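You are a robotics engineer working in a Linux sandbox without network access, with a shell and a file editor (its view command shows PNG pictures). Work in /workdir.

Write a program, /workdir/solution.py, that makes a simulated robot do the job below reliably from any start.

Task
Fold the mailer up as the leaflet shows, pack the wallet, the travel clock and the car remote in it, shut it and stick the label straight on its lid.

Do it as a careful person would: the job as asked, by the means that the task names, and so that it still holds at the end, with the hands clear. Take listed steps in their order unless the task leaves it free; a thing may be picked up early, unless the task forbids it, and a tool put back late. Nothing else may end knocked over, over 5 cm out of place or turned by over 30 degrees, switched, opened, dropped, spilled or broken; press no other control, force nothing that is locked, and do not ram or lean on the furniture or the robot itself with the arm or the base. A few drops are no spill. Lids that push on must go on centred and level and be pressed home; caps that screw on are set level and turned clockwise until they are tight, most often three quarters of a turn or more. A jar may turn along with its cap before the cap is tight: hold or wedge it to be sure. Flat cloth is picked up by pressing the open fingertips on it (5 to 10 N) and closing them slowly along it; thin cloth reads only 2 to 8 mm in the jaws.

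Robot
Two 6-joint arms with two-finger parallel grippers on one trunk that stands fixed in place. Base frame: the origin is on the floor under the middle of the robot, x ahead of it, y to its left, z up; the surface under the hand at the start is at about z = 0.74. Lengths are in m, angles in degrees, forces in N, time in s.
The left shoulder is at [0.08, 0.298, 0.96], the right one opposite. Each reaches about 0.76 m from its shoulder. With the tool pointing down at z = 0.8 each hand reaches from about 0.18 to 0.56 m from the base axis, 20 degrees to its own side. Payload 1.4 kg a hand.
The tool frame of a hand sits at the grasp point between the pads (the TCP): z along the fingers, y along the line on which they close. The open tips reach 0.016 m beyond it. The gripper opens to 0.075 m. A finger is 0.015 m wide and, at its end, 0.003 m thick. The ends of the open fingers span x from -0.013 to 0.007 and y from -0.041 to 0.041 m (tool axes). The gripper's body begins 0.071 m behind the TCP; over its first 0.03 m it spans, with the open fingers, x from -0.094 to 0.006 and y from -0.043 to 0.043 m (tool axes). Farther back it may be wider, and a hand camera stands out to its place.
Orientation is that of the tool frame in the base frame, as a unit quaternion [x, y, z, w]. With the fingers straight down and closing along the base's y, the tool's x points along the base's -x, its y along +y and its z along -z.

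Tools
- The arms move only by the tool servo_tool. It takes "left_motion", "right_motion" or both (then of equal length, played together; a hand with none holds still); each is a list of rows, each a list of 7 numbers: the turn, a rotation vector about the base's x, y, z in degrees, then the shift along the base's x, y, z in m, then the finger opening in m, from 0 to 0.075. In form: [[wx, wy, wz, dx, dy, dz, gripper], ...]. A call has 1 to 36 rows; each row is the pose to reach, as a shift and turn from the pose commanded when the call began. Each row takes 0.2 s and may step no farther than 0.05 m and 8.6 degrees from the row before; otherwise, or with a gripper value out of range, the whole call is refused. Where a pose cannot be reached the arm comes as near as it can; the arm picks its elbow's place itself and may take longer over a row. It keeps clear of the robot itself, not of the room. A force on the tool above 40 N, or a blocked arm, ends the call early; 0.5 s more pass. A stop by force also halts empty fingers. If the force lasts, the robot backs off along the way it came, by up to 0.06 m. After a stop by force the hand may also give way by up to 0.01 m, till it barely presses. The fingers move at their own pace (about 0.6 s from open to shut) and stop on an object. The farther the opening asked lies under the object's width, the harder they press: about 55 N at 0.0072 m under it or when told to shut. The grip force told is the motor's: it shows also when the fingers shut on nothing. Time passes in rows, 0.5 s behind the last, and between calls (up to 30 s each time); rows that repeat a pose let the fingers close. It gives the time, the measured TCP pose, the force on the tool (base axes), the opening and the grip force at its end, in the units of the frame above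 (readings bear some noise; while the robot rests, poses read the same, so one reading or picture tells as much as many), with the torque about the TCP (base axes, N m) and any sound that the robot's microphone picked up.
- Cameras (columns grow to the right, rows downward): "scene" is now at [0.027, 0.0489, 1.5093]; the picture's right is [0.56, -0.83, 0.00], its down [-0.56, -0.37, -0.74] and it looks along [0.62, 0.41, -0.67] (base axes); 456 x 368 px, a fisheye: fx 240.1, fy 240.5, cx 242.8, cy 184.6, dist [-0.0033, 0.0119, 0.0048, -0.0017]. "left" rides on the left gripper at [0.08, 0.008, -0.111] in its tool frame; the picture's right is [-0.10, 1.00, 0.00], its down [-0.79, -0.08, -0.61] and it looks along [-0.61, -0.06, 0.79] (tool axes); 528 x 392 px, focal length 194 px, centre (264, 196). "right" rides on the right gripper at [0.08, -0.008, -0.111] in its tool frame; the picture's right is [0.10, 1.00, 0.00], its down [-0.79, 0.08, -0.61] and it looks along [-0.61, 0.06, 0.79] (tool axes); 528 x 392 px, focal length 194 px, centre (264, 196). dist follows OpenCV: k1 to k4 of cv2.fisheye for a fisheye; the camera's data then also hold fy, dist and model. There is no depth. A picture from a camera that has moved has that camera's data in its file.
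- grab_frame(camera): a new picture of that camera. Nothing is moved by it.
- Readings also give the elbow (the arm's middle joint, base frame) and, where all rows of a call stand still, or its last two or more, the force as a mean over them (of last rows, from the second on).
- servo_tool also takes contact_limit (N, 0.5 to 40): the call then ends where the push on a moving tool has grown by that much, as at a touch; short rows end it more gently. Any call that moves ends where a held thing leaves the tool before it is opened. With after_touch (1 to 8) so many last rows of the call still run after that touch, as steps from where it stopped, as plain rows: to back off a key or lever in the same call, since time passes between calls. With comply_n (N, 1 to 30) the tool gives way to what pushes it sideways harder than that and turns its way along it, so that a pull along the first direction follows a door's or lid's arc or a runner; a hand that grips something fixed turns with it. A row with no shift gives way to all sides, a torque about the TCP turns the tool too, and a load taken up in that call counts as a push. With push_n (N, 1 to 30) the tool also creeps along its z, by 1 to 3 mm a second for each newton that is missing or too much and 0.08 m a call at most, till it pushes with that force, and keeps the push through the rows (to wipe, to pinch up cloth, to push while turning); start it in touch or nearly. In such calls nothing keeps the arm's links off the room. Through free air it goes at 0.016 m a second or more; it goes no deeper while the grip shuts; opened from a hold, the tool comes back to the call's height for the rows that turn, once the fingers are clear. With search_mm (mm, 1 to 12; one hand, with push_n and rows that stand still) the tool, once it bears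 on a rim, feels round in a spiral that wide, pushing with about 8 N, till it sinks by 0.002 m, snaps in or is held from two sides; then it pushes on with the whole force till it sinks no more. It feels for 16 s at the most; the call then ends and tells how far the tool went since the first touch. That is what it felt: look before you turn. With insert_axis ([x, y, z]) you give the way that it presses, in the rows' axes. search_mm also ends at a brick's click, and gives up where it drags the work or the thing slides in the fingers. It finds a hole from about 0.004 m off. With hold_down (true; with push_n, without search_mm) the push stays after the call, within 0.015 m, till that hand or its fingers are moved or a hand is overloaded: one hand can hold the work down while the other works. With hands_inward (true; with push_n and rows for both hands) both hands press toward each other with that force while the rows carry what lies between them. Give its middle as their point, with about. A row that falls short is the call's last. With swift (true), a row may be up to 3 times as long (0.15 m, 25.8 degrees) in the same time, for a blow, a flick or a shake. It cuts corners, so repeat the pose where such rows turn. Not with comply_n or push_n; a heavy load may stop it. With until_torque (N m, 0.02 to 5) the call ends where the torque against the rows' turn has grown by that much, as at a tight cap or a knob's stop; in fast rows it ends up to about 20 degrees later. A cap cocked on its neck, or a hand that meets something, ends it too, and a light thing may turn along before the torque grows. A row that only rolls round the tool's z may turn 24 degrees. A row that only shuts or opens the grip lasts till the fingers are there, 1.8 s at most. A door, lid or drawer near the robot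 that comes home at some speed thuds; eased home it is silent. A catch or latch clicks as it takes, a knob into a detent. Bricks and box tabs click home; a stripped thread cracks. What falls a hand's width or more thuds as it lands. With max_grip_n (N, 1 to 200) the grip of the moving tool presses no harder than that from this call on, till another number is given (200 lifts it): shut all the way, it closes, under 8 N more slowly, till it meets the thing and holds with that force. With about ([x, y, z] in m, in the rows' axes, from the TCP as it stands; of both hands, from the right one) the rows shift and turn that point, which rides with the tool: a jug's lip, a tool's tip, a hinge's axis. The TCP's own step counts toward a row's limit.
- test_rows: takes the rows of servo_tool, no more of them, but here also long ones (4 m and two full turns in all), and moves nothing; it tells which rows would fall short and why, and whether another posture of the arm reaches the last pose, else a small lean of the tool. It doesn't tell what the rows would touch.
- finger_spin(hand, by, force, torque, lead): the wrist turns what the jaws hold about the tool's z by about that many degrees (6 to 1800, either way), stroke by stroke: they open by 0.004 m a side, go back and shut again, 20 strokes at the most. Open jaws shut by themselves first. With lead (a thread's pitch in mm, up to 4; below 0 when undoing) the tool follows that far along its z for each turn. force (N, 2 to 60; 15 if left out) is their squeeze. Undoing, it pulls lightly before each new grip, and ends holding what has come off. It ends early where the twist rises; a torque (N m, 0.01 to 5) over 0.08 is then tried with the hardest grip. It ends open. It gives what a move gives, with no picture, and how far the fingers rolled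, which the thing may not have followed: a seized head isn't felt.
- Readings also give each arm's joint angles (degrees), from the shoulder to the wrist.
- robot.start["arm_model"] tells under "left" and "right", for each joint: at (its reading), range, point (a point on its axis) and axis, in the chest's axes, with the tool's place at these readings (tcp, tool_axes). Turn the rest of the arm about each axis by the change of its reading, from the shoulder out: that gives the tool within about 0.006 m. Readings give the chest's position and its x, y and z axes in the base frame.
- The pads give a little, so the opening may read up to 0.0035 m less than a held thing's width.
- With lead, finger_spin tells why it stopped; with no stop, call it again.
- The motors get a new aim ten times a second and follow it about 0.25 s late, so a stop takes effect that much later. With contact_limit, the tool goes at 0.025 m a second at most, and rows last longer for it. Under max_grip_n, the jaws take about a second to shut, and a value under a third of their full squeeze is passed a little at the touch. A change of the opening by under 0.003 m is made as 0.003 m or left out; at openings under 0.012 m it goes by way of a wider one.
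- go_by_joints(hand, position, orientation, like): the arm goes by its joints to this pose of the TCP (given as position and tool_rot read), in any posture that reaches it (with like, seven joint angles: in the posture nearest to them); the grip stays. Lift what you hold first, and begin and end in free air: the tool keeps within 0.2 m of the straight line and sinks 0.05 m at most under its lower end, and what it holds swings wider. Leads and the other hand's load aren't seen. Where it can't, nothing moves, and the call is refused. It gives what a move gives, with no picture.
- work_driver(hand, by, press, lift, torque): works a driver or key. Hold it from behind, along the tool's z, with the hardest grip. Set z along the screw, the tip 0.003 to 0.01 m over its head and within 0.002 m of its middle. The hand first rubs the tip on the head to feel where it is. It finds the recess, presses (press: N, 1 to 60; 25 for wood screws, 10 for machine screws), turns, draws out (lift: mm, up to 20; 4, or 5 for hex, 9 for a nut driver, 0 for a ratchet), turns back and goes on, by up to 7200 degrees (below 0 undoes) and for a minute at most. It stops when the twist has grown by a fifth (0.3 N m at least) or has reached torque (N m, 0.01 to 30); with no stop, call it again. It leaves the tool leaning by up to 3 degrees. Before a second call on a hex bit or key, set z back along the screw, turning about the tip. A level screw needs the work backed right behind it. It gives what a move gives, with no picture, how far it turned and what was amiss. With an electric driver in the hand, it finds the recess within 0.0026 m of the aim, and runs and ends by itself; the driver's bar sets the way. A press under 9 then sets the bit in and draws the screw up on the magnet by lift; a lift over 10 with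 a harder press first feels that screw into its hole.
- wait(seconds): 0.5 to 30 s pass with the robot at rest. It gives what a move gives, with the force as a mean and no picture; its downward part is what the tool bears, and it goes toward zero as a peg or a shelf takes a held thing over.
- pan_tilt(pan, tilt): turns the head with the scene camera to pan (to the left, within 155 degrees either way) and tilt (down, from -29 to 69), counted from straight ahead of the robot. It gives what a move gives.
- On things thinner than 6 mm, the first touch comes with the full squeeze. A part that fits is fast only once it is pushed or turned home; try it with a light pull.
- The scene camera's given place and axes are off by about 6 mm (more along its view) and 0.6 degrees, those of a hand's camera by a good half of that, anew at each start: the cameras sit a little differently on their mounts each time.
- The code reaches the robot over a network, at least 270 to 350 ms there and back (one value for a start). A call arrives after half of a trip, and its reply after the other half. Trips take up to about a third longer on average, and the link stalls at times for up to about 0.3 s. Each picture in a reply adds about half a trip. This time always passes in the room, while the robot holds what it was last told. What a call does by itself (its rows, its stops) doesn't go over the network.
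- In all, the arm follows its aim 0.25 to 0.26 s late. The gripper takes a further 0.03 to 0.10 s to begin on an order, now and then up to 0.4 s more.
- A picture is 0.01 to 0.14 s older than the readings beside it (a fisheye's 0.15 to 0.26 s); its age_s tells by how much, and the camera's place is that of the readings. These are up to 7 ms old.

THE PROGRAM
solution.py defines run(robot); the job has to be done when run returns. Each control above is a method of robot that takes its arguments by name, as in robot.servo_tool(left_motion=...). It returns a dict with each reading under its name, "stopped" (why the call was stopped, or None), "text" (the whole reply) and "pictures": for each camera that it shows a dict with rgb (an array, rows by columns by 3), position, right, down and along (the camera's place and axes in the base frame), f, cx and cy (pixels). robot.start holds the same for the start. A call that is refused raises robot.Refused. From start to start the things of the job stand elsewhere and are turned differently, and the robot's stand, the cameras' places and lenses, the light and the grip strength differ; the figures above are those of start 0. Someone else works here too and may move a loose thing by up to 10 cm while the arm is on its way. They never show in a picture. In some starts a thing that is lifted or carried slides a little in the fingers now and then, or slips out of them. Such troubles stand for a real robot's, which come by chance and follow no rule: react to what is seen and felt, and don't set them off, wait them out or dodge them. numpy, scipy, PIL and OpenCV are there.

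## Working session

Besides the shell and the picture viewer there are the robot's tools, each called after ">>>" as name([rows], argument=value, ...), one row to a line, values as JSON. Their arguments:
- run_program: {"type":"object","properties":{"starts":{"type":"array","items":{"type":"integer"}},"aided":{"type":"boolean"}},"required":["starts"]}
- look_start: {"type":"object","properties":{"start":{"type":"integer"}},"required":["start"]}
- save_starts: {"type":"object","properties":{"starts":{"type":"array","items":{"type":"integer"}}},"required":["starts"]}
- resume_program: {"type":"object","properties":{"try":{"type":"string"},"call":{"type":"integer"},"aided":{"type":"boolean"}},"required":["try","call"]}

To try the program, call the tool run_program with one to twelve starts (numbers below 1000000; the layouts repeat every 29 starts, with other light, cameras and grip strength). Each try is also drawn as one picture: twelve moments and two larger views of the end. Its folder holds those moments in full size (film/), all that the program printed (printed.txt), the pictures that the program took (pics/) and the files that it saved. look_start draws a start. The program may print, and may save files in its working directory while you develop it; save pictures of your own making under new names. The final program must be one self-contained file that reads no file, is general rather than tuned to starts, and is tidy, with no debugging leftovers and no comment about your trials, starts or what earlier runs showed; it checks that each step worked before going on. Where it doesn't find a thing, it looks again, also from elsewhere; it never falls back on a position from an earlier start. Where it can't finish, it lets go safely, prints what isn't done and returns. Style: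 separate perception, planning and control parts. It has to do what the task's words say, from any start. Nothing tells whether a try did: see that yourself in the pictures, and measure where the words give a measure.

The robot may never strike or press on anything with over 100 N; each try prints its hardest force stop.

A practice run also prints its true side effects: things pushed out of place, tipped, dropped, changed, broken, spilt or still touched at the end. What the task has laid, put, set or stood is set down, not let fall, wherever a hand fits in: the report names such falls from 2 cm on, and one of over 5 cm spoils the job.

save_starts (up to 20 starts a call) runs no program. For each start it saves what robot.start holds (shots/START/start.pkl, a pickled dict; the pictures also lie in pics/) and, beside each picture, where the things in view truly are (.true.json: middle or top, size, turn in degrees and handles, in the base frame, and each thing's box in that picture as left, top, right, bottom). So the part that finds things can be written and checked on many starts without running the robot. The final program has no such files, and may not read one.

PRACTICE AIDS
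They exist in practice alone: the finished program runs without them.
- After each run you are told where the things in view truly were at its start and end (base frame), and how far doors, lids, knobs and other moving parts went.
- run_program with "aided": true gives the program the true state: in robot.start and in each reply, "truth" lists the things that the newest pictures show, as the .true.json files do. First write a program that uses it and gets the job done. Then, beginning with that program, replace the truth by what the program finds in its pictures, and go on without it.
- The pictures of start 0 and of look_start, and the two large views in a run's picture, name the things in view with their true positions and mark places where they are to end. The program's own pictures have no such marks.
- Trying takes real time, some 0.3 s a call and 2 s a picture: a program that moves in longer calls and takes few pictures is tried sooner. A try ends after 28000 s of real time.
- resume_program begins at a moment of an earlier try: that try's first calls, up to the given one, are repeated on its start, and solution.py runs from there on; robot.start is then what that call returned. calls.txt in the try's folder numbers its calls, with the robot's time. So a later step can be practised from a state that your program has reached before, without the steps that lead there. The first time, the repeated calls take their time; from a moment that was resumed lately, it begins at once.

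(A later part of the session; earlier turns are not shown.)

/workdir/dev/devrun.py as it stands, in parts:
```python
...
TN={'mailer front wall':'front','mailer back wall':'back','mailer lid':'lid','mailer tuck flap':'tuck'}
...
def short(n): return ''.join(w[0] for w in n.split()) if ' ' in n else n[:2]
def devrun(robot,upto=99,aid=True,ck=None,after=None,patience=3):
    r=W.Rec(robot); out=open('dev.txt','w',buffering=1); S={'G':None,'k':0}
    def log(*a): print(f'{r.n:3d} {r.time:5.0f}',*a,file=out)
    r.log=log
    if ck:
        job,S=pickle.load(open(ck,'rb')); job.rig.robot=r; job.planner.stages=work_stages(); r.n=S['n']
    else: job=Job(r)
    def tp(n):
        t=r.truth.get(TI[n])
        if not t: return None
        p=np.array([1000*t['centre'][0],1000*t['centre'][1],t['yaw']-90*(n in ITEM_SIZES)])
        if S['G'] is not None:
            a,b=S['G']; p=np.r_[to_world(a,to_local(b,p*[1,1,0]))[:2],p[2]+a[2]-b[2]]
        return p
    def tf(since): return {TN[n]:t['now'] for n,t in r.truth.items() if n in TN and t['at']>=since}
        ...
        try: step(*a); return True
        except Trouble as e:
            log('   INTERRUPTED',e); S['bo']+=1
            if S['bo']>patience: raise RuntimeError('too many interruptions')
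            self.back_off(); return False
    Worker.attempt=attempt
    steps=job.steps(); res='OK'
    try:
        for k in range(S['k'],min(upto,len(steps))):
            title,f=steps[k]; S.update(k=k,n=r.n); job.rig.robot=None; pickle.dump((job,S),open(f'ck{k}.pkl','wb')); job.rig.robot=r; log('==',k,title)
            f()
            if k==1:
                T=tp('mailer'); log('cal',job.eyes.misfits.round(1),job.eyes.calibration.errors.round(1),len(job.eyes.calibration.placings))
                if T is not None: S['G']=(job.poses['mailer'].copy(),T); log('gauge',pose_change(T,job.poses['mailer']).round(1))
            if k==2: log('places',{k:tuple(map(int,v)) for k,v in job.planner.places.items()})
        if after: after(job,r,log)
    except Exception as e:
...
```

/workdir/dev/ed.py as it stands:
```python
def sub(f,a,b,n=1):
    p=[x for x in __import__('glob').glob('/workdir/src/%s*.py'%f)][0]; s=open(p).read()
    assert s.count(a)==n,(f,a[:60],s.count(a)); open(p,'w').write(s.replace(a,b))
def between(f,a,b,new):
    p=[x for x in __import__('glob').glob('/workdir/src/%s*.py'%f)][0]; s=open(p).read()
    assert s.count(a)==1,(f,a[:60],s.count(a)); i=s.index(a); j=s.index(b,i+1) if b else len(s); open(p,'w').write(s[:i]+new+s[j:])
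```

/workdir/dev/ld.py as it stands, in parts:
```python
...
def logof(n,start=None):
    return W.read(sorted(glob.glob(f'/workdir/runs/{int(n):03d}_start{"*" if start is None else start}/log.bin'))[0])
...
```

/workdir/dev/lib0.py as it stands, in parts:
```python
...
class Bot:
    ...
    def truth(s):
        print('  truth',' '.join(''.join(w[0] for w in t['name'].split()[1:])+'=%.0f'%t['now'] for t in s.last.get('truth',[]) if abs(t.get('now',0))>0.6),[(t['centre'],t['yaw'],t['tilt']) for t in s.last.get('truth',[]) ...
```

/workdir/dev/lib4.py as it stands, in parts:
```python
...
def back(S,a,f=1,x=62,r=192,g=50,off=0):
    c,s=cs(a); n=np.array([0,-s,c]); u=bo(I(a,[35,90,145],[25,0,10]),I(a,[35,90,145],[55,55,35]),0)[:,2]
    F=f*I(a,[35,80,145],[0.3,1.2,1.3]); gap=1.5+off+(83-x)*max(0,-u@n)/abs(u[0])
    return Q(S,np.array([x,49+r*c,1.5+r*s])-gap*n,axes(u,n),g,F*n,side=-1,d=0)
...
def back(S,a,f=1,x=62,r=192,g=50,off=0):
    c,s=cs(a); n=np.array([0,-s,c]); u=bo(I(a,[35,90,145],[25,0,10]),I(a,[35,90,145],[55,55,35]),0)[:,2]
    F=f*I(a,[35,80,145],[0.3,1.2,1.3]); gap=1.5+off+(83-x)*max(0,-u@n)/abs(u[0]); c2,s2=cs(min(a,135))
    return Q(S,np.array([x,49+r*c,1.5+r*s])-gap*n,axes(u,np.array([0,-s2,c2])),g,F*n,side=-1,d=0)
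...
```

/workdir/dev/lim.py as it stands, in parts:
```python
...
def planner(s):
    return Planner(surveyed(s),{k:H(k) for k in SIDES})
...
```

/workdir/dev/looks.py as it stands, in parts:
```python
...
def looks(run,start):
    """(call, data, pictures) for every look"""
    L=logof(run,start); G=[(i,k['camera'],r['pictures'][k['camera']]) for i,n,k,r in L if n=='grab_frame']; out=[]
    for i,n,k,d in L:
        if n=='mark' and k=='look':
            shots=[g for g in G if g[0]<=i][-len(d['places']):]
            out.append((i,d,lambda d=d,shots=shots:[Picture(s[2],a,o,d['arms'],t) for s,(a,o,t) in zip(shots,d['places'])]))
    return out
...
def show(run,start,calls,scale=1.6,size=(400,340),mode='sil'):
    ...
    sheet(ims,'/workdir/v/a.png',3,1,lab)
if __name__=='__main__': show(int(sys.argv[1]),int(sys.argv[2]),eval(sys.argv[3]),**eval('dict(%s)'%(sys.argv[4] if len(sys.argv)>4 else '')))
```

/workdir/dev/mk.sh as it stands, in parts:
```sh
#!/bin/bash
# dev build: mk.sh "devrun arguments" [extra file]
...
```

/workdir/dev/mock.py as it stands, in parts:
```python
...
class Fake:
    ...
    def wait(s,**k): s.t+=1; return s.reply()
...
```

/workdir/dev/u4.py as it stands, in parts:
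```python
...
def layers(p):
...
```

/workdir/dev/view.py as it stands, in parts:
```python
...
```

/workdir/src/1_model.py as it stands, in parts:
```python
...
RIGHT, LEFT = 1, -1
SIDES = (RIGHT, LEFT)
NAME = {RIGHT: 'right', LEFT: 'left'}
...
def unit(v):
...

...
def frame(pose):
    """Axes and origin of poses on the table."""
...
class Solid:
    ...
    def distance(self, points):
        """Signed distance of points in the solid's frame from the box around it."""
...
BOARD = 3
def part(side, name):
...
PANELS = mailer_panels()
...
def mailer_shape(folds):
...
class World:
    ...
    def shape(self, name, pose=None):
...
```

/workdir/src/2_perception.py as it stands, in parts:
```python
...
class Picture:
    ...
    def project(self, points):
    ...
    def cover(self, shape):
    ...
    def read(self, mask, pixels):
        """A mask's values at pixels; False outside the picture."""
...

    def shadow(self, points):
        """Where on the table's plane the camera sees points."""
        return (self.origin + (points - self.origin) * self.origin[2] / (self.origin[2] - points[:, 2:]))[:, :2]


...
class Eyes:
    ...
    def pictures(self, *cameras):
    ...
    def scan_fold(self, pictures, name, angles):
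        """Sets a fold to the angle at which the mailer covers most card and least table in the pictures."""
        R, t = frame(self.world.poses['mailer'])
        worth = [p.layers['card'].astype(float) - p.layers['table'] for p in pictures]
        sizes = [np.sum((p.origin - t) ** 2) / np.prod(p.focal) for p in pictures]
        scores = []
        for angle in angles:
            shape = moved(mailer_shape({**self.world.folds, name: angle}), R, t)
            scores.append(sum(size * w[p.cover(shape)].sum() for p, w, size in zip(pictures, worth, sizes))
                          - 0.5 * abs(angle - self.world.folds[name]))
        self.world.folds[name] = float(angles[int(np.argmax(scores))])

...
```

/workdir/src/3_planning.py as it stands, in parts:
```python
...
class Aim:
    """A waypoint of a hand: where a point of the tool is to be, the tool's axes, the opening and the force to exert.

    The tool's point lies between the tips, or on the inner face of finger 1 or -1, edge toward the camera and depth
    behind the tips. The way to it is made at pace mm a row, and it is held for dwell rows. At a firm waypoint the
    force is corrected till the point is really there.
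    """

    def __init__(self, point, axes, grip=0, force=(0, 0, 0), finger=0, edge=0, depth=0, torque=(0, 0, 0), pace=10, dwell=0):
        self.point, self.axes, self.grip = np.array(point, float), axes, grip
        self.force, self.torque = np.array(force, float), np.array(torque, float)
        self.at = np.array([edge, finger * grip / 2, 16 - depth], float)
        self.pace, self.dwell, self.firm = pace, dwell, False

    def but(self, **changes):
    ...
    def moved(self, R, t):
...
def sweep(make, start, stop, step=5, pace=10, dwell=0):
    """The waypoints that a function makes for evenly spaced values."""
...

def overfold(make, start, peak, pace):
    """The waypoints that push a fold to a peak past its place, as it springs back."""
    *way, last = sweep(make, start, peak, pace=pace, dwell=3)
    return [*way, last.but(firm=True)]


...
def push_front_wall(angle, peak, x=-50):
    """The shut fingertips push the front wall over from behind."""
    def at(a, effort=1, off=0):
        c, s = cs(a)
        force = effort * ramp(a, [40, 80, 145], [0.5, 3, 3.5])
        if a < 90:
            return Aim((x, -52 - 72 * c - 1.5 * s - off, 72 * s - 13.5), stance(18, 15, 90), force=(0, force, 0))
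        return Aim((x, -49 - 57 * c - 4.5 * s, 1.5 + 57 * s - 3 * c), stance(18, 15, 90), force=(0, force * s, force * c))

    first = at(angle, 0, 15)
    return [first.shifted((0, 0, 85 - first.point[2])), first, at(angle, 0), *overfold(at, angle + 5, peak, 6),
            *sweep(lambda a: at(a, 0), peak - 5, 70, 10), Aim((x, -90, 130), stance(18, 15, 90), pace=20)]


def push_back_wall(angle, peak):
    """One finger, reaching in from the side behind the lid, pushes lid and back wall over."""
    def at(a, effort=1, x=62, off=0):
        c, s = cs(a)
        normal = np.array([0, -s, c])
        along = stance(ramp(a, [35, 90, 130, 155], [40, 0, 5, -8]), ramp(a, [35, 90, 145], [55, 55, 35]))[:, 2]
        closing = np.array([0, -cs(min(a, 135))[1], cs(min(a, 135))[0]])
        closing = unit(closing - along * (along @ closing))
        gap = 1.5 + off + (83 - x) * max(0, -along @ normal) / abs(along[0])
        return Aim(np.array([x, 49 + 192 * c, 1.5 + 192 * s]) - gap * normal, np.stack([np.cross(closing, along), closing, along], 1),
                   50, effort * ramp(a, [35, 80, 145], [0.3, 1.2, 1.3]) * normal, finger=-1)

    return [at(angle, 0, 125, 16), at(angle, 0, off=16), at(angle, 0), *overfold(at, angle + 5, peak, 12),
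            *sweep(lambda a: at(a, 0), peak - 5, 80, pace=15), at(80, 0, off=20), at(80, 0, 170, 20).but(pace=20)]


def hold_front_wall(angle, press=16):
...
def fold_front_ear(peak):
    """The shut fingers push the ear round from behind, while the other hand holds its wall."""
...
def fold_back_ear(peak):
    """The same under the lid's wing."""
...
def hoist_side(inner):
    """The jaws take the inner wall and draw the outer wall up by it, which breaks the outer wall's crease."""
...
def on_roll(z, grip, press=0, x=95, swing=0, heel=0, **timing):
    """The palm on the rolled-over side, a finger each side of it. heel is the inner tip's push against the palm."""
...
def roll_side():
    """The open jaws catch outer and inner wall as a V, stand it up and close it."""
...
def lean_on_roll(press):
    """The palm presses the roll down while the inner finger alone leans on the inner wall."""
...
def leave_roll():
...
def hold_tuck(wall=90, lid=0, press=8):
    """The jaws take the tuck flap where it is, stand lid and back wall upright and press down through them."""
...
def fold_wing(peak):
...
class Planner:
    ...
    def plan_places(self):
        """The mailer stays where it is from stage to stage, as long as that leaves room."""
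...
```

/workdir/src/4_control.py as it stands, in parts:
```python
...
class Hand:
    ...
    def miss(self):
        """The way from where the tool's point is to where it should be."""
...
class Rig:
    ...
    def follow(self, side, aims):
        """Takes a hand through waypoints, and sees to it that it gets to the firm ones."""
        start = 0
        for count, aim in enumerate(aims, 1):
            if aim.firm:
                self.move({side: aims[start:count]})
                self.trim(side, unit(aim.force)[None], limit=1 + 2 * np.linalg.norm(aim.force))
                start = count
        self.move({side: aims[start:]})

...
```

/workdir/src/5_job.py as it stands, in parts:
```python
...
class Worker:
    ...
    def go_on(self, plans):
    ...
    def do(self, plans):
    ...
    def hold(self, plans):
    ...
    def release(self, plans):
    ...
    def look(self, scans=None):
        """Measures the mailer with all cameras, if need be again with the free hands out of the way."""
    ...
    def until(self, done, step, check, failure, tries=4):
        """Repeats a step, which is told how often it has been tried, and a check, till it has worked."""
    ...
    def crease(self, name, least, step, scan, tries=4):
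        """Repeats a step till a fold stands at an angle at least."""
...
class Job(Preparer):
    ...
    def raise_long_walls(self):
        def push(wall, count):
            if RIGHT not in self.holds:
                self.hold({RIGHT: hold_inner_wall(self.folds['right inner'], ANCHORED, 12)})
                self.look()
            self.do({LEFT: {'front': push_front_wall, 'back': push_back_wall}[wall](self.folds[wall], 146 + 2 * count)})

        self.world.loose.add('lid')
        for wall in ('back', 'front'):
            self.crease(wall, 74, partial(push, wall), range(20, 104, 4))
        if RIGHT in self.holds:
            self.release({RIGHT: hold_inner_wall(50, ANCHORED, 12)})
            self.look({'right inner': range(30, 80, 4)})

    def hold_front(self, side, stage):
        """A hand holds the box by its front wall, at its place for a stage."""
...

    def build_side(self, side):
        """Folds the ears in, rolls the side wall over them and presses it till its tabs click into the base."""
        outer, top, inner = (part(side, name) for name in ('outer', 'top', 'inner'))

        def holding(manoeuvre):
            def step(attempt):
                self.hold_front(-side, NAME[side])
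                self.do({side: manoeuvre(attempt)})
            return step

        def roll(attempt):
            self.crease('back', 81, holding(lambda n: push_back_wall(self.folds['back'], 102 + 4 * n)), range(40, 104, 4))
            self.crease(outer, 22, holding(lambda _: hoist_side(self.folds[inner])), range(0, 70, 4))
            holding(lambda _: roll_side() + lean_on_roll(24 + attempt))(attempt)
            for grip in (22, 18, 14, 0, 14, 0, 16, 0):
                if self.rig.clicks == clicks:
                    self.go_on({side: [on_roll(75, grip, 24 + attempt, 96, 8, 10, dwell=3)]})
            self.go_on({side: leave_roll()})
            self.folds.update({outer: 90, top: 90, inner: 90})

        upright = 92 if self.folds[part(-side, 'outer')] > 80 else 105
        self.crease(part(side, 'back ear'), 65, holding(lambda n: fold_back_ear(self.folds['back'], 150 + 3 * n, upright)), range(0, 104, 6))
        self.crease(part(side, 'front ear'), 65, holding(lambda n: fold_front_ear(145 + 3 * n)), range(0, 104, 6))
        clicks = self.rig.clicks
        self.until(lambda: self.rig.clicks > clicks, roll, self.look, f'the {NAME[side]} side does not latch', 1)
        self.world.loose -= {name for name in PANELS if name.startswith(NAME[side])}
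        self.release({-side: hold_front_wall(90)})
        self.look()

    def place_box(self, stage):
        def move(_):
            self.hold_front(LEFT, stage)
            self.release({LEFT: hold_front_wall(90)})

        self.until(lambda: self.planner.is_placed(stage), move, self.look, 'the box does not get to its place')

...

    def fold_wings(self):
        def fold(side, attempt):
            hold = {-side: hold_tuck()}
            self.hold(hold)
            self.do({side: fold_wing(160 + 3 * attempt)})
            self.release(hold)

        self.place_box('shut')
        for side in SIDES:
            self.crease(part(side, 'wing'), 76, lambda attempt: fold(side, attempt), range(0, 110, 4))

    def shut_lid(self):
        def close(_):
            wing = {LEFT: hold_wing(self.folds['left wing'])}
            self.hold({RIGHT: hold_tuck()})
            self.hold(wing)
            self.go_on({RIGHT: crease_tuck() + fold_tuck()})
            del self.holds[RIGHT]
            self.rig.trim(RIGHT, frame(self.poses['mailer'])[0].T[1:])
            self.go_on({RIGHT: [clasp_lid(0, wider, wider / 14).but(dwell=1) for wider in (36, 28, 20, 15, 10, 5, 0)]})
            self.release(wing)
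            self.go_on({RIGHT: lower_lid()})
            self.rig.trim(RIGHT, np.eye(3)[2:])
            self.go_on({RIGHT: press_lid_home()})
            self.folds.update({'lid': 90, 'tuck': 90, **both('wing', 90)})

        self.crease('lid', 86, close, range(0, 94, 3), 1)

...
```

```bash
cd /workdir; python - <<'EOF'
exec(open('/workdir/dev/ed.py').read())
sub(2,'''    def shadow(self, points):''','''    def support(self, shape, number):
        """How well the edges of one board of a shape show: each point that should be in view counts from -1 to 1."""
        solid, R, t = shape[number]
        eye = (self.origin - t) @ R - solid.middle
        if abs(eye[2]) < 0.25 * np.linalg.norm(eye) or np.linalg.norm(eye) > 450:
            return 0
        near = (solid.points[:, 2] > solid.middle[2]) == (eye[2] > 0)
        points, tangents = solid.points[near] @ R.T + t, solid.tangents[solid.edge_of[near]] @ R.T
        pixels = self.project(points)
        normals = unit(self.project(points + 0.2 * tangents) - pixels)[:, ::-1] * [1, -1]
        seen = self.read(self.layers['ground'], pixels - 4 * normals) & self.read(self.layers['ground'], pixels + 4 * normals)
        for other, R, t in shape[:number] + shape[number + 1:]:
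            start, ends = (self.origin - t) @ R, (points - t) @ R
            share = (start[2] - BOARD / 2) / (start[2] - ends[:, 2:] + 1e-9)
            seen &= (np.abs(share[:, 0] - 0.49) > 0.49) | (other.distance(start + share * (ends - start)) > 0)
        track = pixels[:, None] + np.arange(-3, 4)[:, None] * normals[:, None]
        light = np.log(5 + map_coordinates(self.rgb[..., 0], [track[..., 1], track[..., 0]], order=1))
        return (np.clip(np.abs(light[:, 3:] - light[:, :-3]).max(1) / 0.08, 0, 2) - 1)[seen].sum()

    def shadow(self, points):''')
sub(2,'''        """Sets a fold to the angle at which the mailer covers most card and least table in the pictures."""''','''        """Sets a fold to the angle at which the mailer covers most card and least table, and the panel's edges show."""''')
sub(2,'''            scores.append(sum(size * w[p.cover(shape)].sum() for p, w, size in zip(pictures, worth, sizes))
                          - 0.5 * abs(angle - self.world.folds[name]))''','''            scores.append(sum(size * w[p.cover(shape)].sum() + 40 * p.support(shape, list(PANELS).index(name))
                              for p, w, size in zip(pictures, worth, sizes)) - 0.5 * abs(angle - self.world.folds[name]))''')
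EOF
cd dev; cat > scan.py <<'EOF'
from looks import *
def scan(run,start,names,calls=None,verbose=False):
    for i,d,ps in looks(run,start):
        if calls and i not in calls: continue
        pose,F=d['got']; F={**F,**d['folds']}; P=ps(); row=[]
        for n in names:
            A=np.arange(0,110,6); R,t=frame(pose); S=[];C=[]
            for a in A:
                sh=moved(mailer_shape({**F,n:a}),R,t); S.append([p.support(sh,list(PANELS).index(n)) for p in P]); C.append(sum((p.layers['card'].astype(float)-p.layers['table'])[p.cover(sh)].sum()*np.sum((p.origin-t)**2)/np.prod(p.focal) for p in P))
            S=np.array(S); C=np.array(C)-max(C); T=C+40*S.sum(1)
            row.append(f"{n}: true {d['folds'].get(n,np.nan):.0f} cover {A[C.argmax()]} edge {A[S.sum(1).argmax()]} both {A[T.argmax()]}")
            if verbose: print(n,'\n',S.T.round(),'\n',(C/40).round())
        print(i,' | '.join(row))
if __name__=='__main__': scan(int(sys.argv[1]),int(sys.argv[2]),eval(sys.argv[3]),*map(eval,sys.argv[4:]))
EOF
python scan.py 100 11 "('right front ear','right back ear')" "range(184,300)"; python scan.py 100 18 "('right front ear','right back ear')" "range(180,203)";  python scan.py 100 11 "('right front ear',)" "(192,210)" True
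```

```text
184 right front ear: true -1 cover 0 edge 30 both 0 | right back ear: true -1 cover 0 edge 0 both 0
192 right front ear: true nan cover 0 edge 30 both 30 | right back ear: true nan cover 0 edge 0 both 0
200 right front ear: true -1 cover 0 edge 36 both 36 | right back ear: true nan cover 78 edge 66 both 72
210 right front ear: true 85 cover 12 edge 84 both 84 | right back ear: true nan cover 78 edge 72 both 72
220 right front ear: true 85 cover 30 edge 84 both 84 | right back ear: true nan cover 72 edge 72 both 72
230 right front ear: true 85 cover 12 edge 78 both 78 | right back ear: true nan cover 72 edge 72 both 72
240 right front ear: true 85 cover 12 edge 90 both 90 | right back ear: true nan cover 72 edge 72 both 72
250 right front ear: true 85 cover 18 edge 78 both 78 | right back ear: true nan cover 72 edge 72 both 72
255 right front ear: true 85 cover 72 edge 108 both 108 | right back ear: true 73 cover 72 edge 66 both 72
180 right front ear: true -1 cover 0 edge 30 both 0 | right back ear: true -1 cover 0 edge 0 both 0
188 right front ear: true nan cover 0 edge 30 both 30 | right back ear: true nan cover 0 edge 0 both 0
197 right front ear: true -1 cover 0 edge 30 both 30 | right back ear: true nan cover 72 edge 66 both 66
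202 right front ear: true -1 cover 0 edge 18 both 18 | right back ear: true 64 cover 66 edge 60 both 66
right front ear 
 [[ 0.  0.  0.  0.  0.  0.  0.  0.  0.  0.  0.  0.  0.  0.  0.  0.  0.  0.  0.]
 [ 0.  0.  0.  0. 20. 24. 23. 21. 16. 10.  7.  5. -0. -4. -1. -0.  4.  4.  6.]
 [ 0.  0.  0.  0.  0.  0.  0.  0.  0.  2.  3.  1.  1.  1.  1.  2. -1. -1.  0.]] 
 [  0. -19. -21. -21. -21. -21. -21. -21. -21. -21. -21. -21. -21. -21. -21. -21. -21. -21. -21.]
192 right front ear: true nan cover 0 edge 30 both 30
right front ear 
 [[ 0.  0.  0.  0.  0.  0.  0.  0.  0.  0.  0.  0.  0.  0.  0.  0.  0.  0.  0.]
 [ 0.  0.  0.  0. -8. -7. -8. -5. -2.  2.  5. 19. 25. 28. 28. 24. 24. 21. 18.]
 [ 0.  0.  0.  0.  0.  0. -0. -0. -0.  0.  2.  5.  7.  8.  9.  9. 10. 10.  9.]] 
 [-26.  -1.   0.   0.   0.   0.   0.   0.   0.   0.   0.   0.   0.   0.   0.   0.   0.   0.   0.]
210 right front ear: true 85 cover 12 edge 84 both 84
```

```bash
cd /workdir; python - <<'EOF'
exec(open('/workdir/dev/ed.py').read())
sub(3,'''    behind the tips. The way to it is made at pace mm a row, and it is held for dwell rows. At a firm waypoint the
    force is corrected till the point is really there.''','''    behind the tips. The way to it is made at pace mm a row, and it is held for dwell rows. Where a waypoint has a
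    stay, the force is corrected till the point is really there, and kept up for so many seconds.''')
sub(3,"self.pace, self.dwell, self.firm = pace, dwell, False","self.pace, self.dwell, self.stay = pace, dwell, 0")
sub(3,'''def overfold(make, start, peak, pace):
    """The waypoints that push a fold to a peak past its place, as it springs back."""
    *way, last = sweep(make, start, peak, pace=pace, dwell=3)
    return [*way, last.but(firm=True)]''','''def overfold(make, start, peak, pace, stay=2):
    """The waypoints that push a fold to a peak past its place, as it springs back, and give its crease time to set."""
    *way, last = sweep(make, start, peak, pace=pace, dwell=3)
    return [*way, last.but(stay=stay)]''')
sub(3,"*overfold(at, angle + 5, peak, 6),","*overfold(at, angle + 5, peak, 6, 6),")
sub(3,"*overfold(at, angle + 5, peak, 12),","*overfold(at, angle + 5, peak, 12, 10),")
sub(4,'''        """Takes a hand through waypoints, and sees to it that it gets to the firm ones."""''','''        """Takes a hand through waypoints, and sees to it that it gets to those with a stay."""''')
sub(4,"if aim.firm:","if aim.stay:")
sub(4,'''limit=1 + 2 * np.linalg.norm(aim.force))
''','''limit=1 + 2 * np.linalg.norm(aim.force))
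                self.read(self.robot.wait(seconds=aim.stay))
''')
sub(5,"(self.folds[wall], 146 + 2 * count)","(self.folds[wall], 149 + 2 * count)")
sub(5,"self.crease(wall, 74, partial(push, wall), range(20, 104, 4))","self.crease(wall, 77, partial(push, wall), range(20, 104, 4))")
between(5,"    def build_side(self, side):","    def place_box(self, stage):",'''    def under_tuck(self, side, aims):
        """A hand does a manoeuvre while the other holds the box down by the tuck flap."""
        self.hold({-side: hold_tuck(self.folds['back'], self.folds['lid'])})
        self.do({side: aims})
        self.release({-side: hold_tuck()})

    def build_side(self, side):
        """Folds the ears in, rolls the side wall over them and presses it till its tabs click into the base."""
        outer, top, inner = (part(side, name) for name in ('outer', 'top', 'inner'))

        def holding(manoeuvre):
            def step(attempt):
                self.hold_front(-side, NAME[side])
                self.do({side: manoeuvre(attempt)})
            return step

        def roll(attempt):
            self.crease(outer, 22, holding(lambda _: hoist_side(self.folds[inner])), range(0, 70, 4))
            holding(lambda _: roll_side() + lean_on_roll(24 + attempt))(attempt)
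            for grip in (22, 18, 14, 0, 14, 0, 16, 0):
                if self.rig.clicks == clicks:
                    self.go_on({side: [on_roll(75, grip, 24 + attempt, 96, 8, 10, dwell=3)]})
            self.go_on({side: leave_roll()})
            self.folds.update({outer: 90, top: 90, inner: 90})

        self.place_box(NAME[side])
        self.crease(part(side, 'back ear'), 60, lambda n: self.under_tuck(side, fold_back_ear(148 + 3 * n)), range(0, 104, 6))
        self.crease(part(side, 'front ear'), 60, holding(lambda n: fold_front_ear(143 + 3 * n)), range(0, 104, 6))
        clicks = self.rig.clicks
        self.until(lambda: self.rig.clicks > clicks, roll, self.look, f'the {NAME[side]} side does not latch', 1)
        self.world.loose -= {name for name in PANELS if name.startswith(NAME[side])}
        self.release({-side: hold_front_wall(90)})
        self.look()

''')
between(5,"    def fold_wings(self):","    def shut_lid(self):",'''    def fold_wings(self):
        self.place_box('shut')
        for side in SIDES:
            self.crease(part(side, 'wing'), 76, lambda n: self.under_tuck(side, fold_wing(160 + 3 * n)), range(0, 110, 4))

''')
sub(5,"self.hold({RIGHT: hold_tuck()})","self.hold({RIGHT: hold_tuck(self.folds['back'], self.folds['lid'])})")
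p='/workdir/dev/devrun.py'; s=open(p).read()
s=s.replace("ck=None,after=None","ck=None,k=None,after=None").replace("r.n=S['n']\n","r.n=S['n']; S['k']=S['k'] if k is None else k; job.planner.plan_places()\n").replace("for k in range(S['k'],","for k in range(S['k'],")
s=s.replace("def devrun(","Aim.stay=0\ndef devrun(")
open(p,'w').write(s)
EOF
dev/mk.sh "upto=8, k=5, ck='/workdir/runs/102_start11/cl192.pkl'"
```

```text
(no output)
```

>>> resume_program(try="102_start11", call=192, aided=true)

```text
start 11: the program ran to its end; ended at 771 s after 96 calls; force stops 0; side effects: none; picture: runs/103_start11/film.png
truly, at the start (base frame, m): mailer middle [0.388, 0.004, 0.741], turned -81.0 degrees; wallet middle [0.401, 0.49, 0.748], turned 153.0 degrees; mailer inside top [0.392, 0.005, 0.743], turned -81.0 degrees; travel clock middle [0.325, 0.33, 0.748], turned 50.0 degrees; car remote middle [0.535, -0.195, 0.748], turned 34.0 degrees; label middle [0.376, -0.354, 0.815], turned -106.0 degrees; mailer left inner wall middle [0.355, 0.213, 0.741], turned to -0.0 degrees (shut 90.0, open 0.0); mailer left wall top middle [0.361, 0.175, 0.741], turned to -0.0 degrees (shut 90.0, open 0.0); mailer left outer wall middle [0.367, 0.137, 0.741], turned to -0.0 degrees (shut 90.0, open 0.0); label feeder middle [0.422, -0.367, 0.777], turned -106.0 degrees; mailer left back ear middle [0.451, 0.133, 0.741], turned to 0.0 degrees (shut 90.0, open 0.0); mailer left front ear middle [0.288, 0.107, 0.741], turned to -0.0 degrees (shut 90.0, open 0.0); mailer left lid wing middle [0.534, 0.142, 0.741], turned to 0.0 degrees (shut 90.0, open 0.0); mailer back wall middle [0.471, 0.018, 0.741], turned to -0.0 degrees (shut 90.0, open 0.0); mailer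 front wall middle [0.305, -0.009, 0.741], turned to 0.0 degrees (shut 90.0, open 0.0); mailer lid middle [0.553, 0.031, 0.741], turned to -0.0 degrees (shut 90.0, open 0.0)
truly, at the end (base frame, m): mailer middle [0.378, 0.036, 0.742], turned -81.0 degrees; wallet middle [0.401, 0.49, 0.748], turned 153.0 degrees; mailer inside top [0.382, 0.037, 0.743], turned -81.0 degrees; travel clock middle [0.394, 0.375, 0.748], turned 12.0 degrees; car remote middle [0.572, -0.275, 0.748], turned -28.0 degrees; label middle [0.376, -0.354, 0.815], turned -106.0 degrees; label feeder middle [0.422, -0.367, 0.777], turned -106.0 degrees; mailer left inner wall middle [0.346, 0.23, 0.769], turned to 52.8 degrees (shut 90.0, open 0.0); mailer left lid wing middle [0.425, 0.158, 0.858], turned to 0.1 degrees (shut 90.0, open 0.0); mailer left front ear middle [0.308, 0.143, 0.775], turned to -1.1 degrees (shut 90.0, open 0.0)
truly, parts that move: mailer left inner wall turns from 90 (shut) to 0 (open) degrees: -0 at the start, -0 to 86.4 on the way, 52.8 at the end; mailer left wall top turns from 90 (shut) to 0 (open) degrees: -0 at the start, -0 to 6.9 on the way, 0.5 at the end; mailer left outer wall turns from 90 (shut) to 0 (open) degrees: -0 at the start, -0.8 to 3.8 on the way, -0 at the end; mailer left back ear turns from 90 (shut) to 0 (open) degrees: 0 at the start, -1.3 to 0 on the way, -1.2 at the end; mailer left front ear turns from 90 (shut) to 0 (open) degrees: -0 at the start, -13.6 to -0 on the way, -1.1 at the end; mailer left lid wing turns from 90 (shut) to 0 (open) degrees: 0 at the start, 0 to 0.1 on the way, 0.1 at the end; mailer back wall turns from 90 (shut) to 0 (open) degrees: -0 at the start, -0 to 84 on the way, 79.8 at the end; mailer front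 wall turns from 90 (shut) to 0 (open) degrees: 0 at the start, 0 to 143 on the way, 85.1 at the end
FAIL build the right side: Trouble('the right side does not latch') 771
```

```bash
cd /workdir; cat runs/103*/dev.txt | cut -c1-220
```

```text
192   515 == 5 raise the long walls
198   541    trim [8.9] > [3.8] F 3.5>8.0 ri=71 rfe=-3 fr=138 lfe=-3 ba=81 li=5 > ri=71 rfe=-12 fr=142 lfe=-12 ba=81 li=5
204   556 look ['front'] [425. -22. -82.] moved [ 3.  2. -1.] true ri=71 li=53 | est fr=83 ba=81 li=5 | err [ 1.2 -0.1 -0.1]  sh 0.81 0.1s 
209   566 look ['right inner'] [425. -22. -82.] moved [-1.  0.  0.] true ri=51 rt=3 li=53 | est fr=85 ba=79 li=7 | err [ 0.7 -1.6  0.1]  sh 0.87 0.1s 
209   566 == 6 build the right side
217   583 look [] [382.  36. -82.] moved [ 2.  1. -0.] true ri=51 li=53 fr=89 ba=80 li=5 | est  | err [-0.5 -0.7  0.3]  sh 0.80 0.1s 
222   592 look [] [382.  36. -82.] moved [ 0.  1. -0.] true ri=51 rt=3 li=53 | est fr=85 ba=78 li=7 | err [-0.4  0.2  0. ]  sh 0.87 0.1s 
229   617    trim [-8.1] > [-0.9] F 2.8>0.2 ri=51 rt=3 rbe=153 fr=85 ba=84 li=6 > ri=51 rt=3 rbe=143 fr=85 ba=84 li=6
237   636 look ['right back ear'] [375.  37. -81.] moved [-7.  1.  1.] true ri=51 rt=3 rbe=84 li=53 | est fr=85 ba=80 li=6 | err [ 0.9 -1.4 -0.3]  sh 0.89 0.2s 
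243   647 look [] [374.  37. -81.] moved [-2.  1.  0.] true ri=51 li=53 fr=90 ba=81 li=5 | est rbe=83 | err [ 0.2 -2.3  0.1]  sh 0.83 0.1s 
249   667    trim [-6.5] > [0.7] F 2.7>0.3 ri=51 rbe=84 rfe=153 fr=90 ba=81 li=5 > ri=51 rbe=84 rfe=142 fr=90 ba=81 li=5
255   678 look ['right front ear'] [374.  37. -81.] moved [-0.  2. -0.] true ri=51 rfe=84 li=53 fr=90 ba=81 li=5 | est rbe=84 | err [ 0.1 -2.6  0.1]  sh 0.83 0.2s 
262   699 look ['right outer'] [375.  37. -81.] moved [ 1.  3. -0.] true ri=47 rfe=84 li=53 fr=90 ba=81 li=5 | est rbe=84 ro=29 | err [-0.3 -2.6  0.5]  sh 0.80 0.1s 
265   718    STOP stopped in row 29 (right hand): the held thing left the tool; the commanded pose is now the measured one
267   722    STOP stopped in row 4 (right hand): the held thing left the tool; the commanded pose is now the measured one
282   752 look [] [376.  37. -81.] moved [ 1.  3. -1.] true ri=74 rt=40 rfe=86 fr=90 ba=80 li=5 | est rbe=84 ro=90 li=50 | err [-1.3 -2.6  0.5] ri=16 rt=50 sh 0.58 0.6s LOST
282   752 FAIL build the right side: Trouble('the right side does not latch') 
282   752 > back_off
286   758 end ri=74 rt=40 li=53 fr=85 ba=80 li=5
288   771 END FAIL build the right side: Trouble('the right side does not latch')
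```

```bash
cd /workdir; cat > /tmp/h.py <<'EOF'
def snap(job,r,log,tag,side=None,cams=('scene',RIGHT,LEFT)):
    job.eyes.pictures(*cams); F={TN[n]:t['now'] for n,t in r.truth.items() if n in TN and t['at']>=r.n-len(cams)+1}
    log(tag,' '.join(f'{short(n)}={v:.0f}' for n,v in F.items() if abs(v)>2.5),*(() if side is None else ('miss',(job.hands[side].miss()@frame(job.poses['mailer'])[0]).round(1),'w',round(job.hands[side].width,1))))
EOF
cat > /tmp/x.py <<'EOF'
def exp(job,r,log):
    A=roll_side(); side=RIGHT
    job.do({side:A[:2]}); k=2
    for n in (3,4,5,6,10,15,20,24,28,29):
        job.go_on({side:A[k:n]}); k=n; snap(job,r,log,n,side,('scene',LEFT))
    for a in lean_on_roll(24)[1:]:
        job.go_on({side:[a]}); snap(job,r,log,'lean',side,('scene',LEFT))
EOF
cat /tmp/h.py /tmp/x.py > /tmp/y.py; python - <<'EOF'
import sys; sys.path.insert(0,'/workdir/dev')
from ld import *
for i,a in enumerate(roll_side()): print(i,a.point.round(),round(a.grip),end='; ')
EOF
dev/mk.sh "upto=0, ck='/workdir/runs/103_start11/cl262.pkl', after=exp" /tmp/y.py
```

```text
0 [200.   5. 150.] 20; 1 [197.   5.  90.] 20; 2 [170.   5.  94.] 45; 3 [134.   5.  97.] 75; 4 [112.   5.  83.] 75; 5 [112.   5.  83.] 50; 6 [105.   5.  85.] 50; 7 [98.  5. 87.] 51; 8 [92.  5. 88.] 52; 9 [84.  5. 89.] 53; 10 [77.  5. 87.] 54; 11 [70.  5. 85.] 54; 12 [62.  5. 82.] 54; 13 [56.  5. 79.] 54; 14 [49.  5. 75.] 54; 15 [50.  5. 69.] 52; 16 [51.  5. 65.] 50; 17 [52.  6. 61.] 49; 18 [53.  6. 57.] 47; 19 [55.  7. 53.] 45; 20 [57.  7. 49.] 43; 21 [59.  7. 46.] 40; 22 [62.  8. 43.] 37; 23 [65.  8. 40.] 34; 24 [68.  8. 37.] 31; 25 [72.  9. 35.] 28; 26 [75.  9. 33.] 24; 27 [79. 10. 31.] 21; 28 [ 95. -32.  88.] 16; 
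```

>>> resume_program(try="103_start11", call=262, aided=true)

```text
start 11: the program ran to its end; ended at 780 s after 53 calls; force stops 0; side effects: none; picture: runs/104_start11/film.png
truly, at the start (base frame, m): mailer middle [0.388, 0.004, 0.741], turned -81.0 degrees; wallet middle [0.401, 0.49, 0.748], turned 153.0 degrees; mailer inside top [0.392, 0.005, 0.743], turned -81.0 degrees; travel clock middle [0.325, 0.33, 0.748], turned 50.0 degrees; car remote middle [0.535, -0.195, 0.748], turned 34.0 degrees; label middle [0.376, -0.354, 0.815], turned -106.0 degrees; mailer left inner wall middle [0.355, 0.213, 0.741], turned to -0.0 degrees (shut 90.0, open 0.0); mailer left wall top middle [0.361, 0.175, 0.741], turned to -0.0 degrees (shut 90.0, open 0.0); mailer left outer wall middle [0.367, 0.137, 0.741], turned to -0.0 degrees (shut 90.0, open 0.0); label feeder middle [0.422, -0.367, 0.777], turned -106.0 degrees; mailer left back ear middle [0.451, 0.133, 0.741], turned to 0.0 degrees (shut 90.0, open 0.0); mailer left front ear middle [0.288, 0.107, 0.741], turned to -0.0 degrees (shut 90.0, open 0.0); mailer left lid wing middle [0.534, 0.142, 0.741], turned to 0.0 degrees (shut 90.0, open 0.0); mailer back wall middle [0.471, 0.018, 0.741], turned to -0.0 degrees (shut 90.0, open 0.0); mailer front wall middle [0.305, -0.009, 0.741], turned to 0.0 degrees (shut 90.0, open 0.0); mailer lid middle [0.553, 0.031, 0.741], turned to -0.0 degrees (shut 90.0, open 0.0)
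truly, at the end (base frame, m): mailer middle [0.377, 0.036, 0.742], turned -81.0 degrees; wallet middle [0.401, 0.49, 0.748], turned 153.0 degrees; mailer inside top [0.381, 0.037, 0.743], turned -81.0 degrees; travel clock middle [0.394, 0.375, 0.748], turned 12.0 degrees; car remote middle [0.572, -0.275, 0.748], turned -28.0 degrees; label middle [0.376, -0.354, 0.815], turned -106.0 degrees; label feeder middle [0.422, -0.367, 0.777], turned -106.0 degrees; mailer left inner wall middle [0.346, 0.231, 0.769], turned to 52.8 degrees (shut 90.0, open 0.0); mailer left lid wing middle [0.424, 0.157, 0.858], turned to 0.1 degrees (shut 90.0, open 0.0); mailer left front ear middle [0.307, 0.143, 0.776], turned to -1.1 degrees (shut 90.0, open 0.0)
truly, parts that move: mailer left inner wall turns from 90 (shut) to 0 (open) degrees: -0 at the start, -0 to 53 on the way, 52.8 at the end; mailer left wall top turns from 90 (shut) to 0 (open) degrees: -0 at the start, -0 to 0.5 on the way, 0.5 at the end; mailer left outer wall turns from 90 (shut) to 0 (open) degrees: -0 at the start, -0.7 to 0.2 on the way, -0.7 at the end; mailer left back ear turns from 90 (shut) to 0 (open) degrees: 0 at the start, -1.3 to 0 on the way, -1.2 at the end; mailer left front ear turns from 90 (shut) to 0 (open) degrees: -0 at the start, -1.1 to -0 on the way, -1.1 at the end; mailer left lid wing turns from 90 (shut) to 0 (open) degrees: 0 at the start, 0 to 0.1 on the way, 0.1 at the end; mailer back wall turns from 90 (shut) to 0 (open) degrees: -0 at the start, -0 to 84 on the way, 80.1 at the end; mailer front wall turns from 90 (shut) to 0 (open) degrees: 0 at the start, 0 to 143 on the way, 85.1 at the end
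OK 780
```

```bash
cd /workdir; cat runs/104*/dev.txt | cut -c1-220
```

```text
267   713 3 fr=90 ri=56 ba=81 rfe=84 rt=4 ro=29 rbe=84 miss [-0.9  0.4  0.3] w 44.6
270   716 4 fr=90 ri=71 ba=81 li=5 rfe=85 rt=7 ro=42 rbe=84 miss [ 1.9  0.5 -1.3] w 74.7
273   719 5 fr=90 ri=96 ba=81 li=5 rfe=85 rt=11 ro=43 rbe=84 miss [ 0.2  0.3 -0.4] w 74.7
276   722 6 fr=90 ri=94 ba=81 rfe=86 rt=10 ro=47 rbe=84 miss [ 3.4 -0.1 -2.2] w 49.8
279   726 10 fr=90 ri=80 ba=80 rfe=88 rt=8 ro=70 rbe=84 miss [ 4.2 -2.5 -7.7] w 53.0
282   730 15 fr=90 ri=84 ba=80 li=5 rfe=90 rt=9 ro=90 rbe=90 miss [ 1.3 -3.9 -6. ] w 53.0
285   733 20 fr=90 ri=108 ba=80 li=5 rfe=90 rt=12 ro=90 rbe=90 miss [ 2.4 -6.4 -6.9] w 44.5
288   736 24 fr=90 ri=128 ba=80 li=5 rfe=90 rt=12 ro=90 rbe=90 miss [ 2.5 -6.4 -8.4] w 33.3
291   739 28 fr=90 ri=130 ba=80 li=5 rfe=90 rt=28 ro=90 rbe=90 miss [  1.9  -6.2 -12.9] w 20.6
292   742    STOP stopped in row 4 (right hand): the held thing left the tool; the commanded pose is now the measured one
296   744 29 fr=90 ri=124 ba=80 li=5 rfe=90 rt=46 ro=90 rbe=90 miss [ 2.4  7.3 -2.1] w 15.0
299   747 lean fr=90 ri=126 ba=80 li=5 rfe=90 rt=38 ro=90 rbe=90 miss [ 5.6 -1.5 -3. ] w 26.1
302   750 lean fr=90 ri=122 ba=80 li=5 rfe=90 rt=44 ro=90 rbe=90 miss [ 6.3 -0.6  0.1] w 26.1
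305   752 lean fr=90 ri=121 ba=80 li=5 rfe=90 rt=54 ro=90 rbe=90 miss [ 5.7 -0.7  1. ] w 26.2
308   756 lean fr=90 ri=106 ba=80 li=5 rfe=89 rt=70 ro=90 rbe=89 miss [6.  0.4 3.4] w 26.2
308   756 > back_off
313   765 end fr=85 ri=80 rfe=88 rt=41 ro=82 rbe=87
315   780 END OK
```

```bash
cd /workdir; ls runs | tail -3; cd dev; cat > /tmp/a.py <<'EOF'
import sys; sys.path.insert(0,'/workdir/dev')
from ld import *
for i,n,k,r in logof(103,11):
    if n=='servo_tool' and 262<=i+192<=282:
        m=np.array(k['right_motion']); print(i+192,len(m),'grips',(m[[0,len(m)//2,-1],6]*1000).round(),'w',round(1000*r['right_width'],1),'gf',r['right_gripper_force'],'F',r['right_contact_force'],{TN:round(t['now']) for t in r.get('truth',[]) if 'now' in t and 'right' in (TN:=t['name']) and 'wall' in TN},(r['stopped'] or '')[:20])
EOF
sed -i 's/i+192/i/g' /tmp/a.py; python /tmp/a.py
```

```text
102_start11
103_start11
104_start11
263 12 grips [20. 20. 20.] w 19.7 gf 0.0 F [4.3, -0.2, -0.5] {'mailer right inner wall': 47} 
264 36 grips [20. 75. 53.] w 53.0 gf 0.7 F [-2.9, -1.3, -0.6] {'mailer right inner wall': 81, 'mailer right outer wall': 68} 
265 36 grips [53. 43. 26.] w 20.3 gf 4.4 F [0.1, 0.5, -0.7] {'mailer right inner wall': 130, 'mailer right outer wall': 90} stopped in row 29 (r
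266 5 grips [21. 21. 21.] w 20.2 gf 3.1 F [-2.6, -4.1, 4.0] {'mailer right inner wall': 129, 'mailer right outer wall': 90} 
267 26 grips [16. 26. 26.] w 15.7 gf 4.0 F [-0.6, 0.2, -0.6] {'mailer right inner wall': 125, 'mailer right outer wall': 90} stopped in row 4 (ri
268 5 grips [16. 16. 16.] w 15.4 gf 2.0 F [-2.4, -1.3, 3.0] {'mailer right inner wall': 124, 'mailer right outer wall': 90} 
269 22 grips [16. 26. 26.] w 26.4 gf 0.4 F [-1.5, 2.7, 22.3] {'mailer right outer wall': 90, 'mailer right inner wall': 104} 
270 4 grips [22. 22. 22.] w 23.7 gf 7.1 F [-2.0, 0.4, 22.8] {'mailer right outer wall': 90, 'mailer right inner wall': 105} 
271 4 grips [18. 18. 18.] w 18.4 gf 4.4 F [-0.2, 0.7, 21.4] {'mailer right outer wall': 90, 'mailer right inner wall': 108} 
272 4 grips [14. 14. 14.] w 15.8 gf 9.0 F [-1.5, 0.3, 22.8] {'mailer right outer wall': 90, 'mailer right inner wall': 108} 
273 4 grips [0. 0. 0.] w 9.3 gf 53.7 F [-2.9, -4.1, 23.2] {'mailer right outer wall': 90, 'mailer right inner wall': 112} 
274 4 grips [14. 14. 14.] w 17.3 gf 20.3 F [-2.5, -0.1, 21.9] {'mailer right inner wall': 102, 'mailer right outer wall': 90} 
275 4 grips [0. 0. 0.] w 9.4 gf 51.7 F [-4.8, -4.7, 24.3] {'mailer right outer wall': 90, 'mailer right inner wall': 112} 
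276 4 grips [16. 16. 16.] w 17.9 gf 14.5 F [-4.0, -0.5, 21.0] {'mailer right inner wall': 101, 'mailer right outer wall': 90} 
277 4 grips [0. 0. 0.] w 9.4 gf 53.0 F [-3.5, -4.0, 23.5] {'mailer right outer wall': 90, 'mailer right inner wall': 112} 
278 19 grips [26. 26. 26.] w 26.4 gf 0.0 F [0.4, -0.3, -0.8] {'mailer right inner wall': 74, 'mailer right outer wall': 52} 
279 16 grips [75. 75. 75.] w 75.0 gf 0.1 F [-0.8, 0.2, -0.3] {'mailer right inner wall': 74} 
```

```bash
cd /workdir; ls runs | tr '\n' ' ' | cut -c1-1500; echo; grep -l -i "click" runs/*/*.txt | head -40
```

```text
003_start2 004_start11 005_start11 006_start11 007_start11 008_start11 009_start11 010_start11 010_start12 011_start11 012_start11 013_start11 014_start11 015_start11 016_start11 017_start11 018_start11 019_start11 020_start11 021_start11 022_start11 023_start11 024_start11 025_start11 026_start11 027_start11 028_start11 029_start11 030_start11 031_start11 032_start11 033_start11 034_start11 035_start11 036_start11 037_start11 038_start11 039_start11 040_start11 041_start11 042_start11 043_start11 044_start11 045_start11 046_start11 047_start11 048_start11 049_start11 050_start11 051_start11 052_start11 053_start11 054_start11 055_start11 056_start11 057_start11 058_start11 059_start11 060_start0 061_start11 062_start11 063_start11 064_start11 065_start11 066_start11 067_start0 067_start11 067_start15 067_start19 068_start11 069_start11 070_start11 071_start11 072_start11 073_start11 074_start11 075_start11 076_start11 077_start11 078_start11 079_start11 080_start11 081_start11 082_start11 083_start11 084_start11 085_start11 086_start11 087_start11 088_start11 089_start11 090_start11 091_start11 092_start11 093_start11 094_start11 095_start11 096_start0 096_start11 096_start17 096_start18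 096_start2 096_start20 096_start23 096_start24 096_start25 096_start6 096_start7 096_start8 097_start11 097_start18 097_start24 097_start6 098_start11 099_start11 099_start18 099_start6 099_start8 100_start11 100_start18 100_start6 100_start8 101_start11 102_start11 103_start11 104_start11 

runs/058_start11/printed.txt
runs/077_start11/printed.txt
```

```bash
cd /workdir; grep -l -a -i "click" runs/0[3-9]*/* 2>/dev/null | grep -v "\.py\|png" | head -20; ls runs/077_start11; grep -i -B12 -A3 click runs/077_start11/printed.txt | cut -c1-230 | head -50
```

```text
runs/030_start11/log.pkl
runs/032_start11/log.pkl
runs/033_start11/log.pkl
runs/037_start11/log.pkl
runs/041_start11/log.pkl
runs/050_start11/log.pkl
runs/058_start11/log.pkl
runs/058_start11/printed.txt
runs/060_start0/log.pkl
runs/062_start11/log.pkl
runs/074_start11/log.pkl
runs/077_start11/log.pkl
runs/077_start11/printed.txt
runs/078_start11/log.pkl
runs/079_start11/log.pkl
runs/089_start11/log.pkl
runs/091_start11/log.pkl
runs/092_start11/log.pkl
runs/093_start11/log.pkl
runs/096_start0/log.bin
calls.txt
film
film.png
log.pkl
p.pkl
printed.txt
solution.py
f24 [90, 59, 90, 70, 108] [ 94.3 -35.   67.7] 101.7 [-4. -0. 25.]     tab [90.08  2.63] w 0.0267 3.7 z 67.7
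NOTE heard click
g22 [90, 60, 90, 95, 85] [ 93.8 -35.2  64.7] 101.0 [-2.  3. 23.] click    tab [92.52 -0.  ] w 0.0218 0.1 z 64.7
CHECKPOINT p 145
ease [90, 60, 90, 94, 86] [ 97.2 -33.2  77.9] 97.5 [ 0.  1. -1.]     tab [91.24  0.16] w 0.0258 0.1 z 77.9
```

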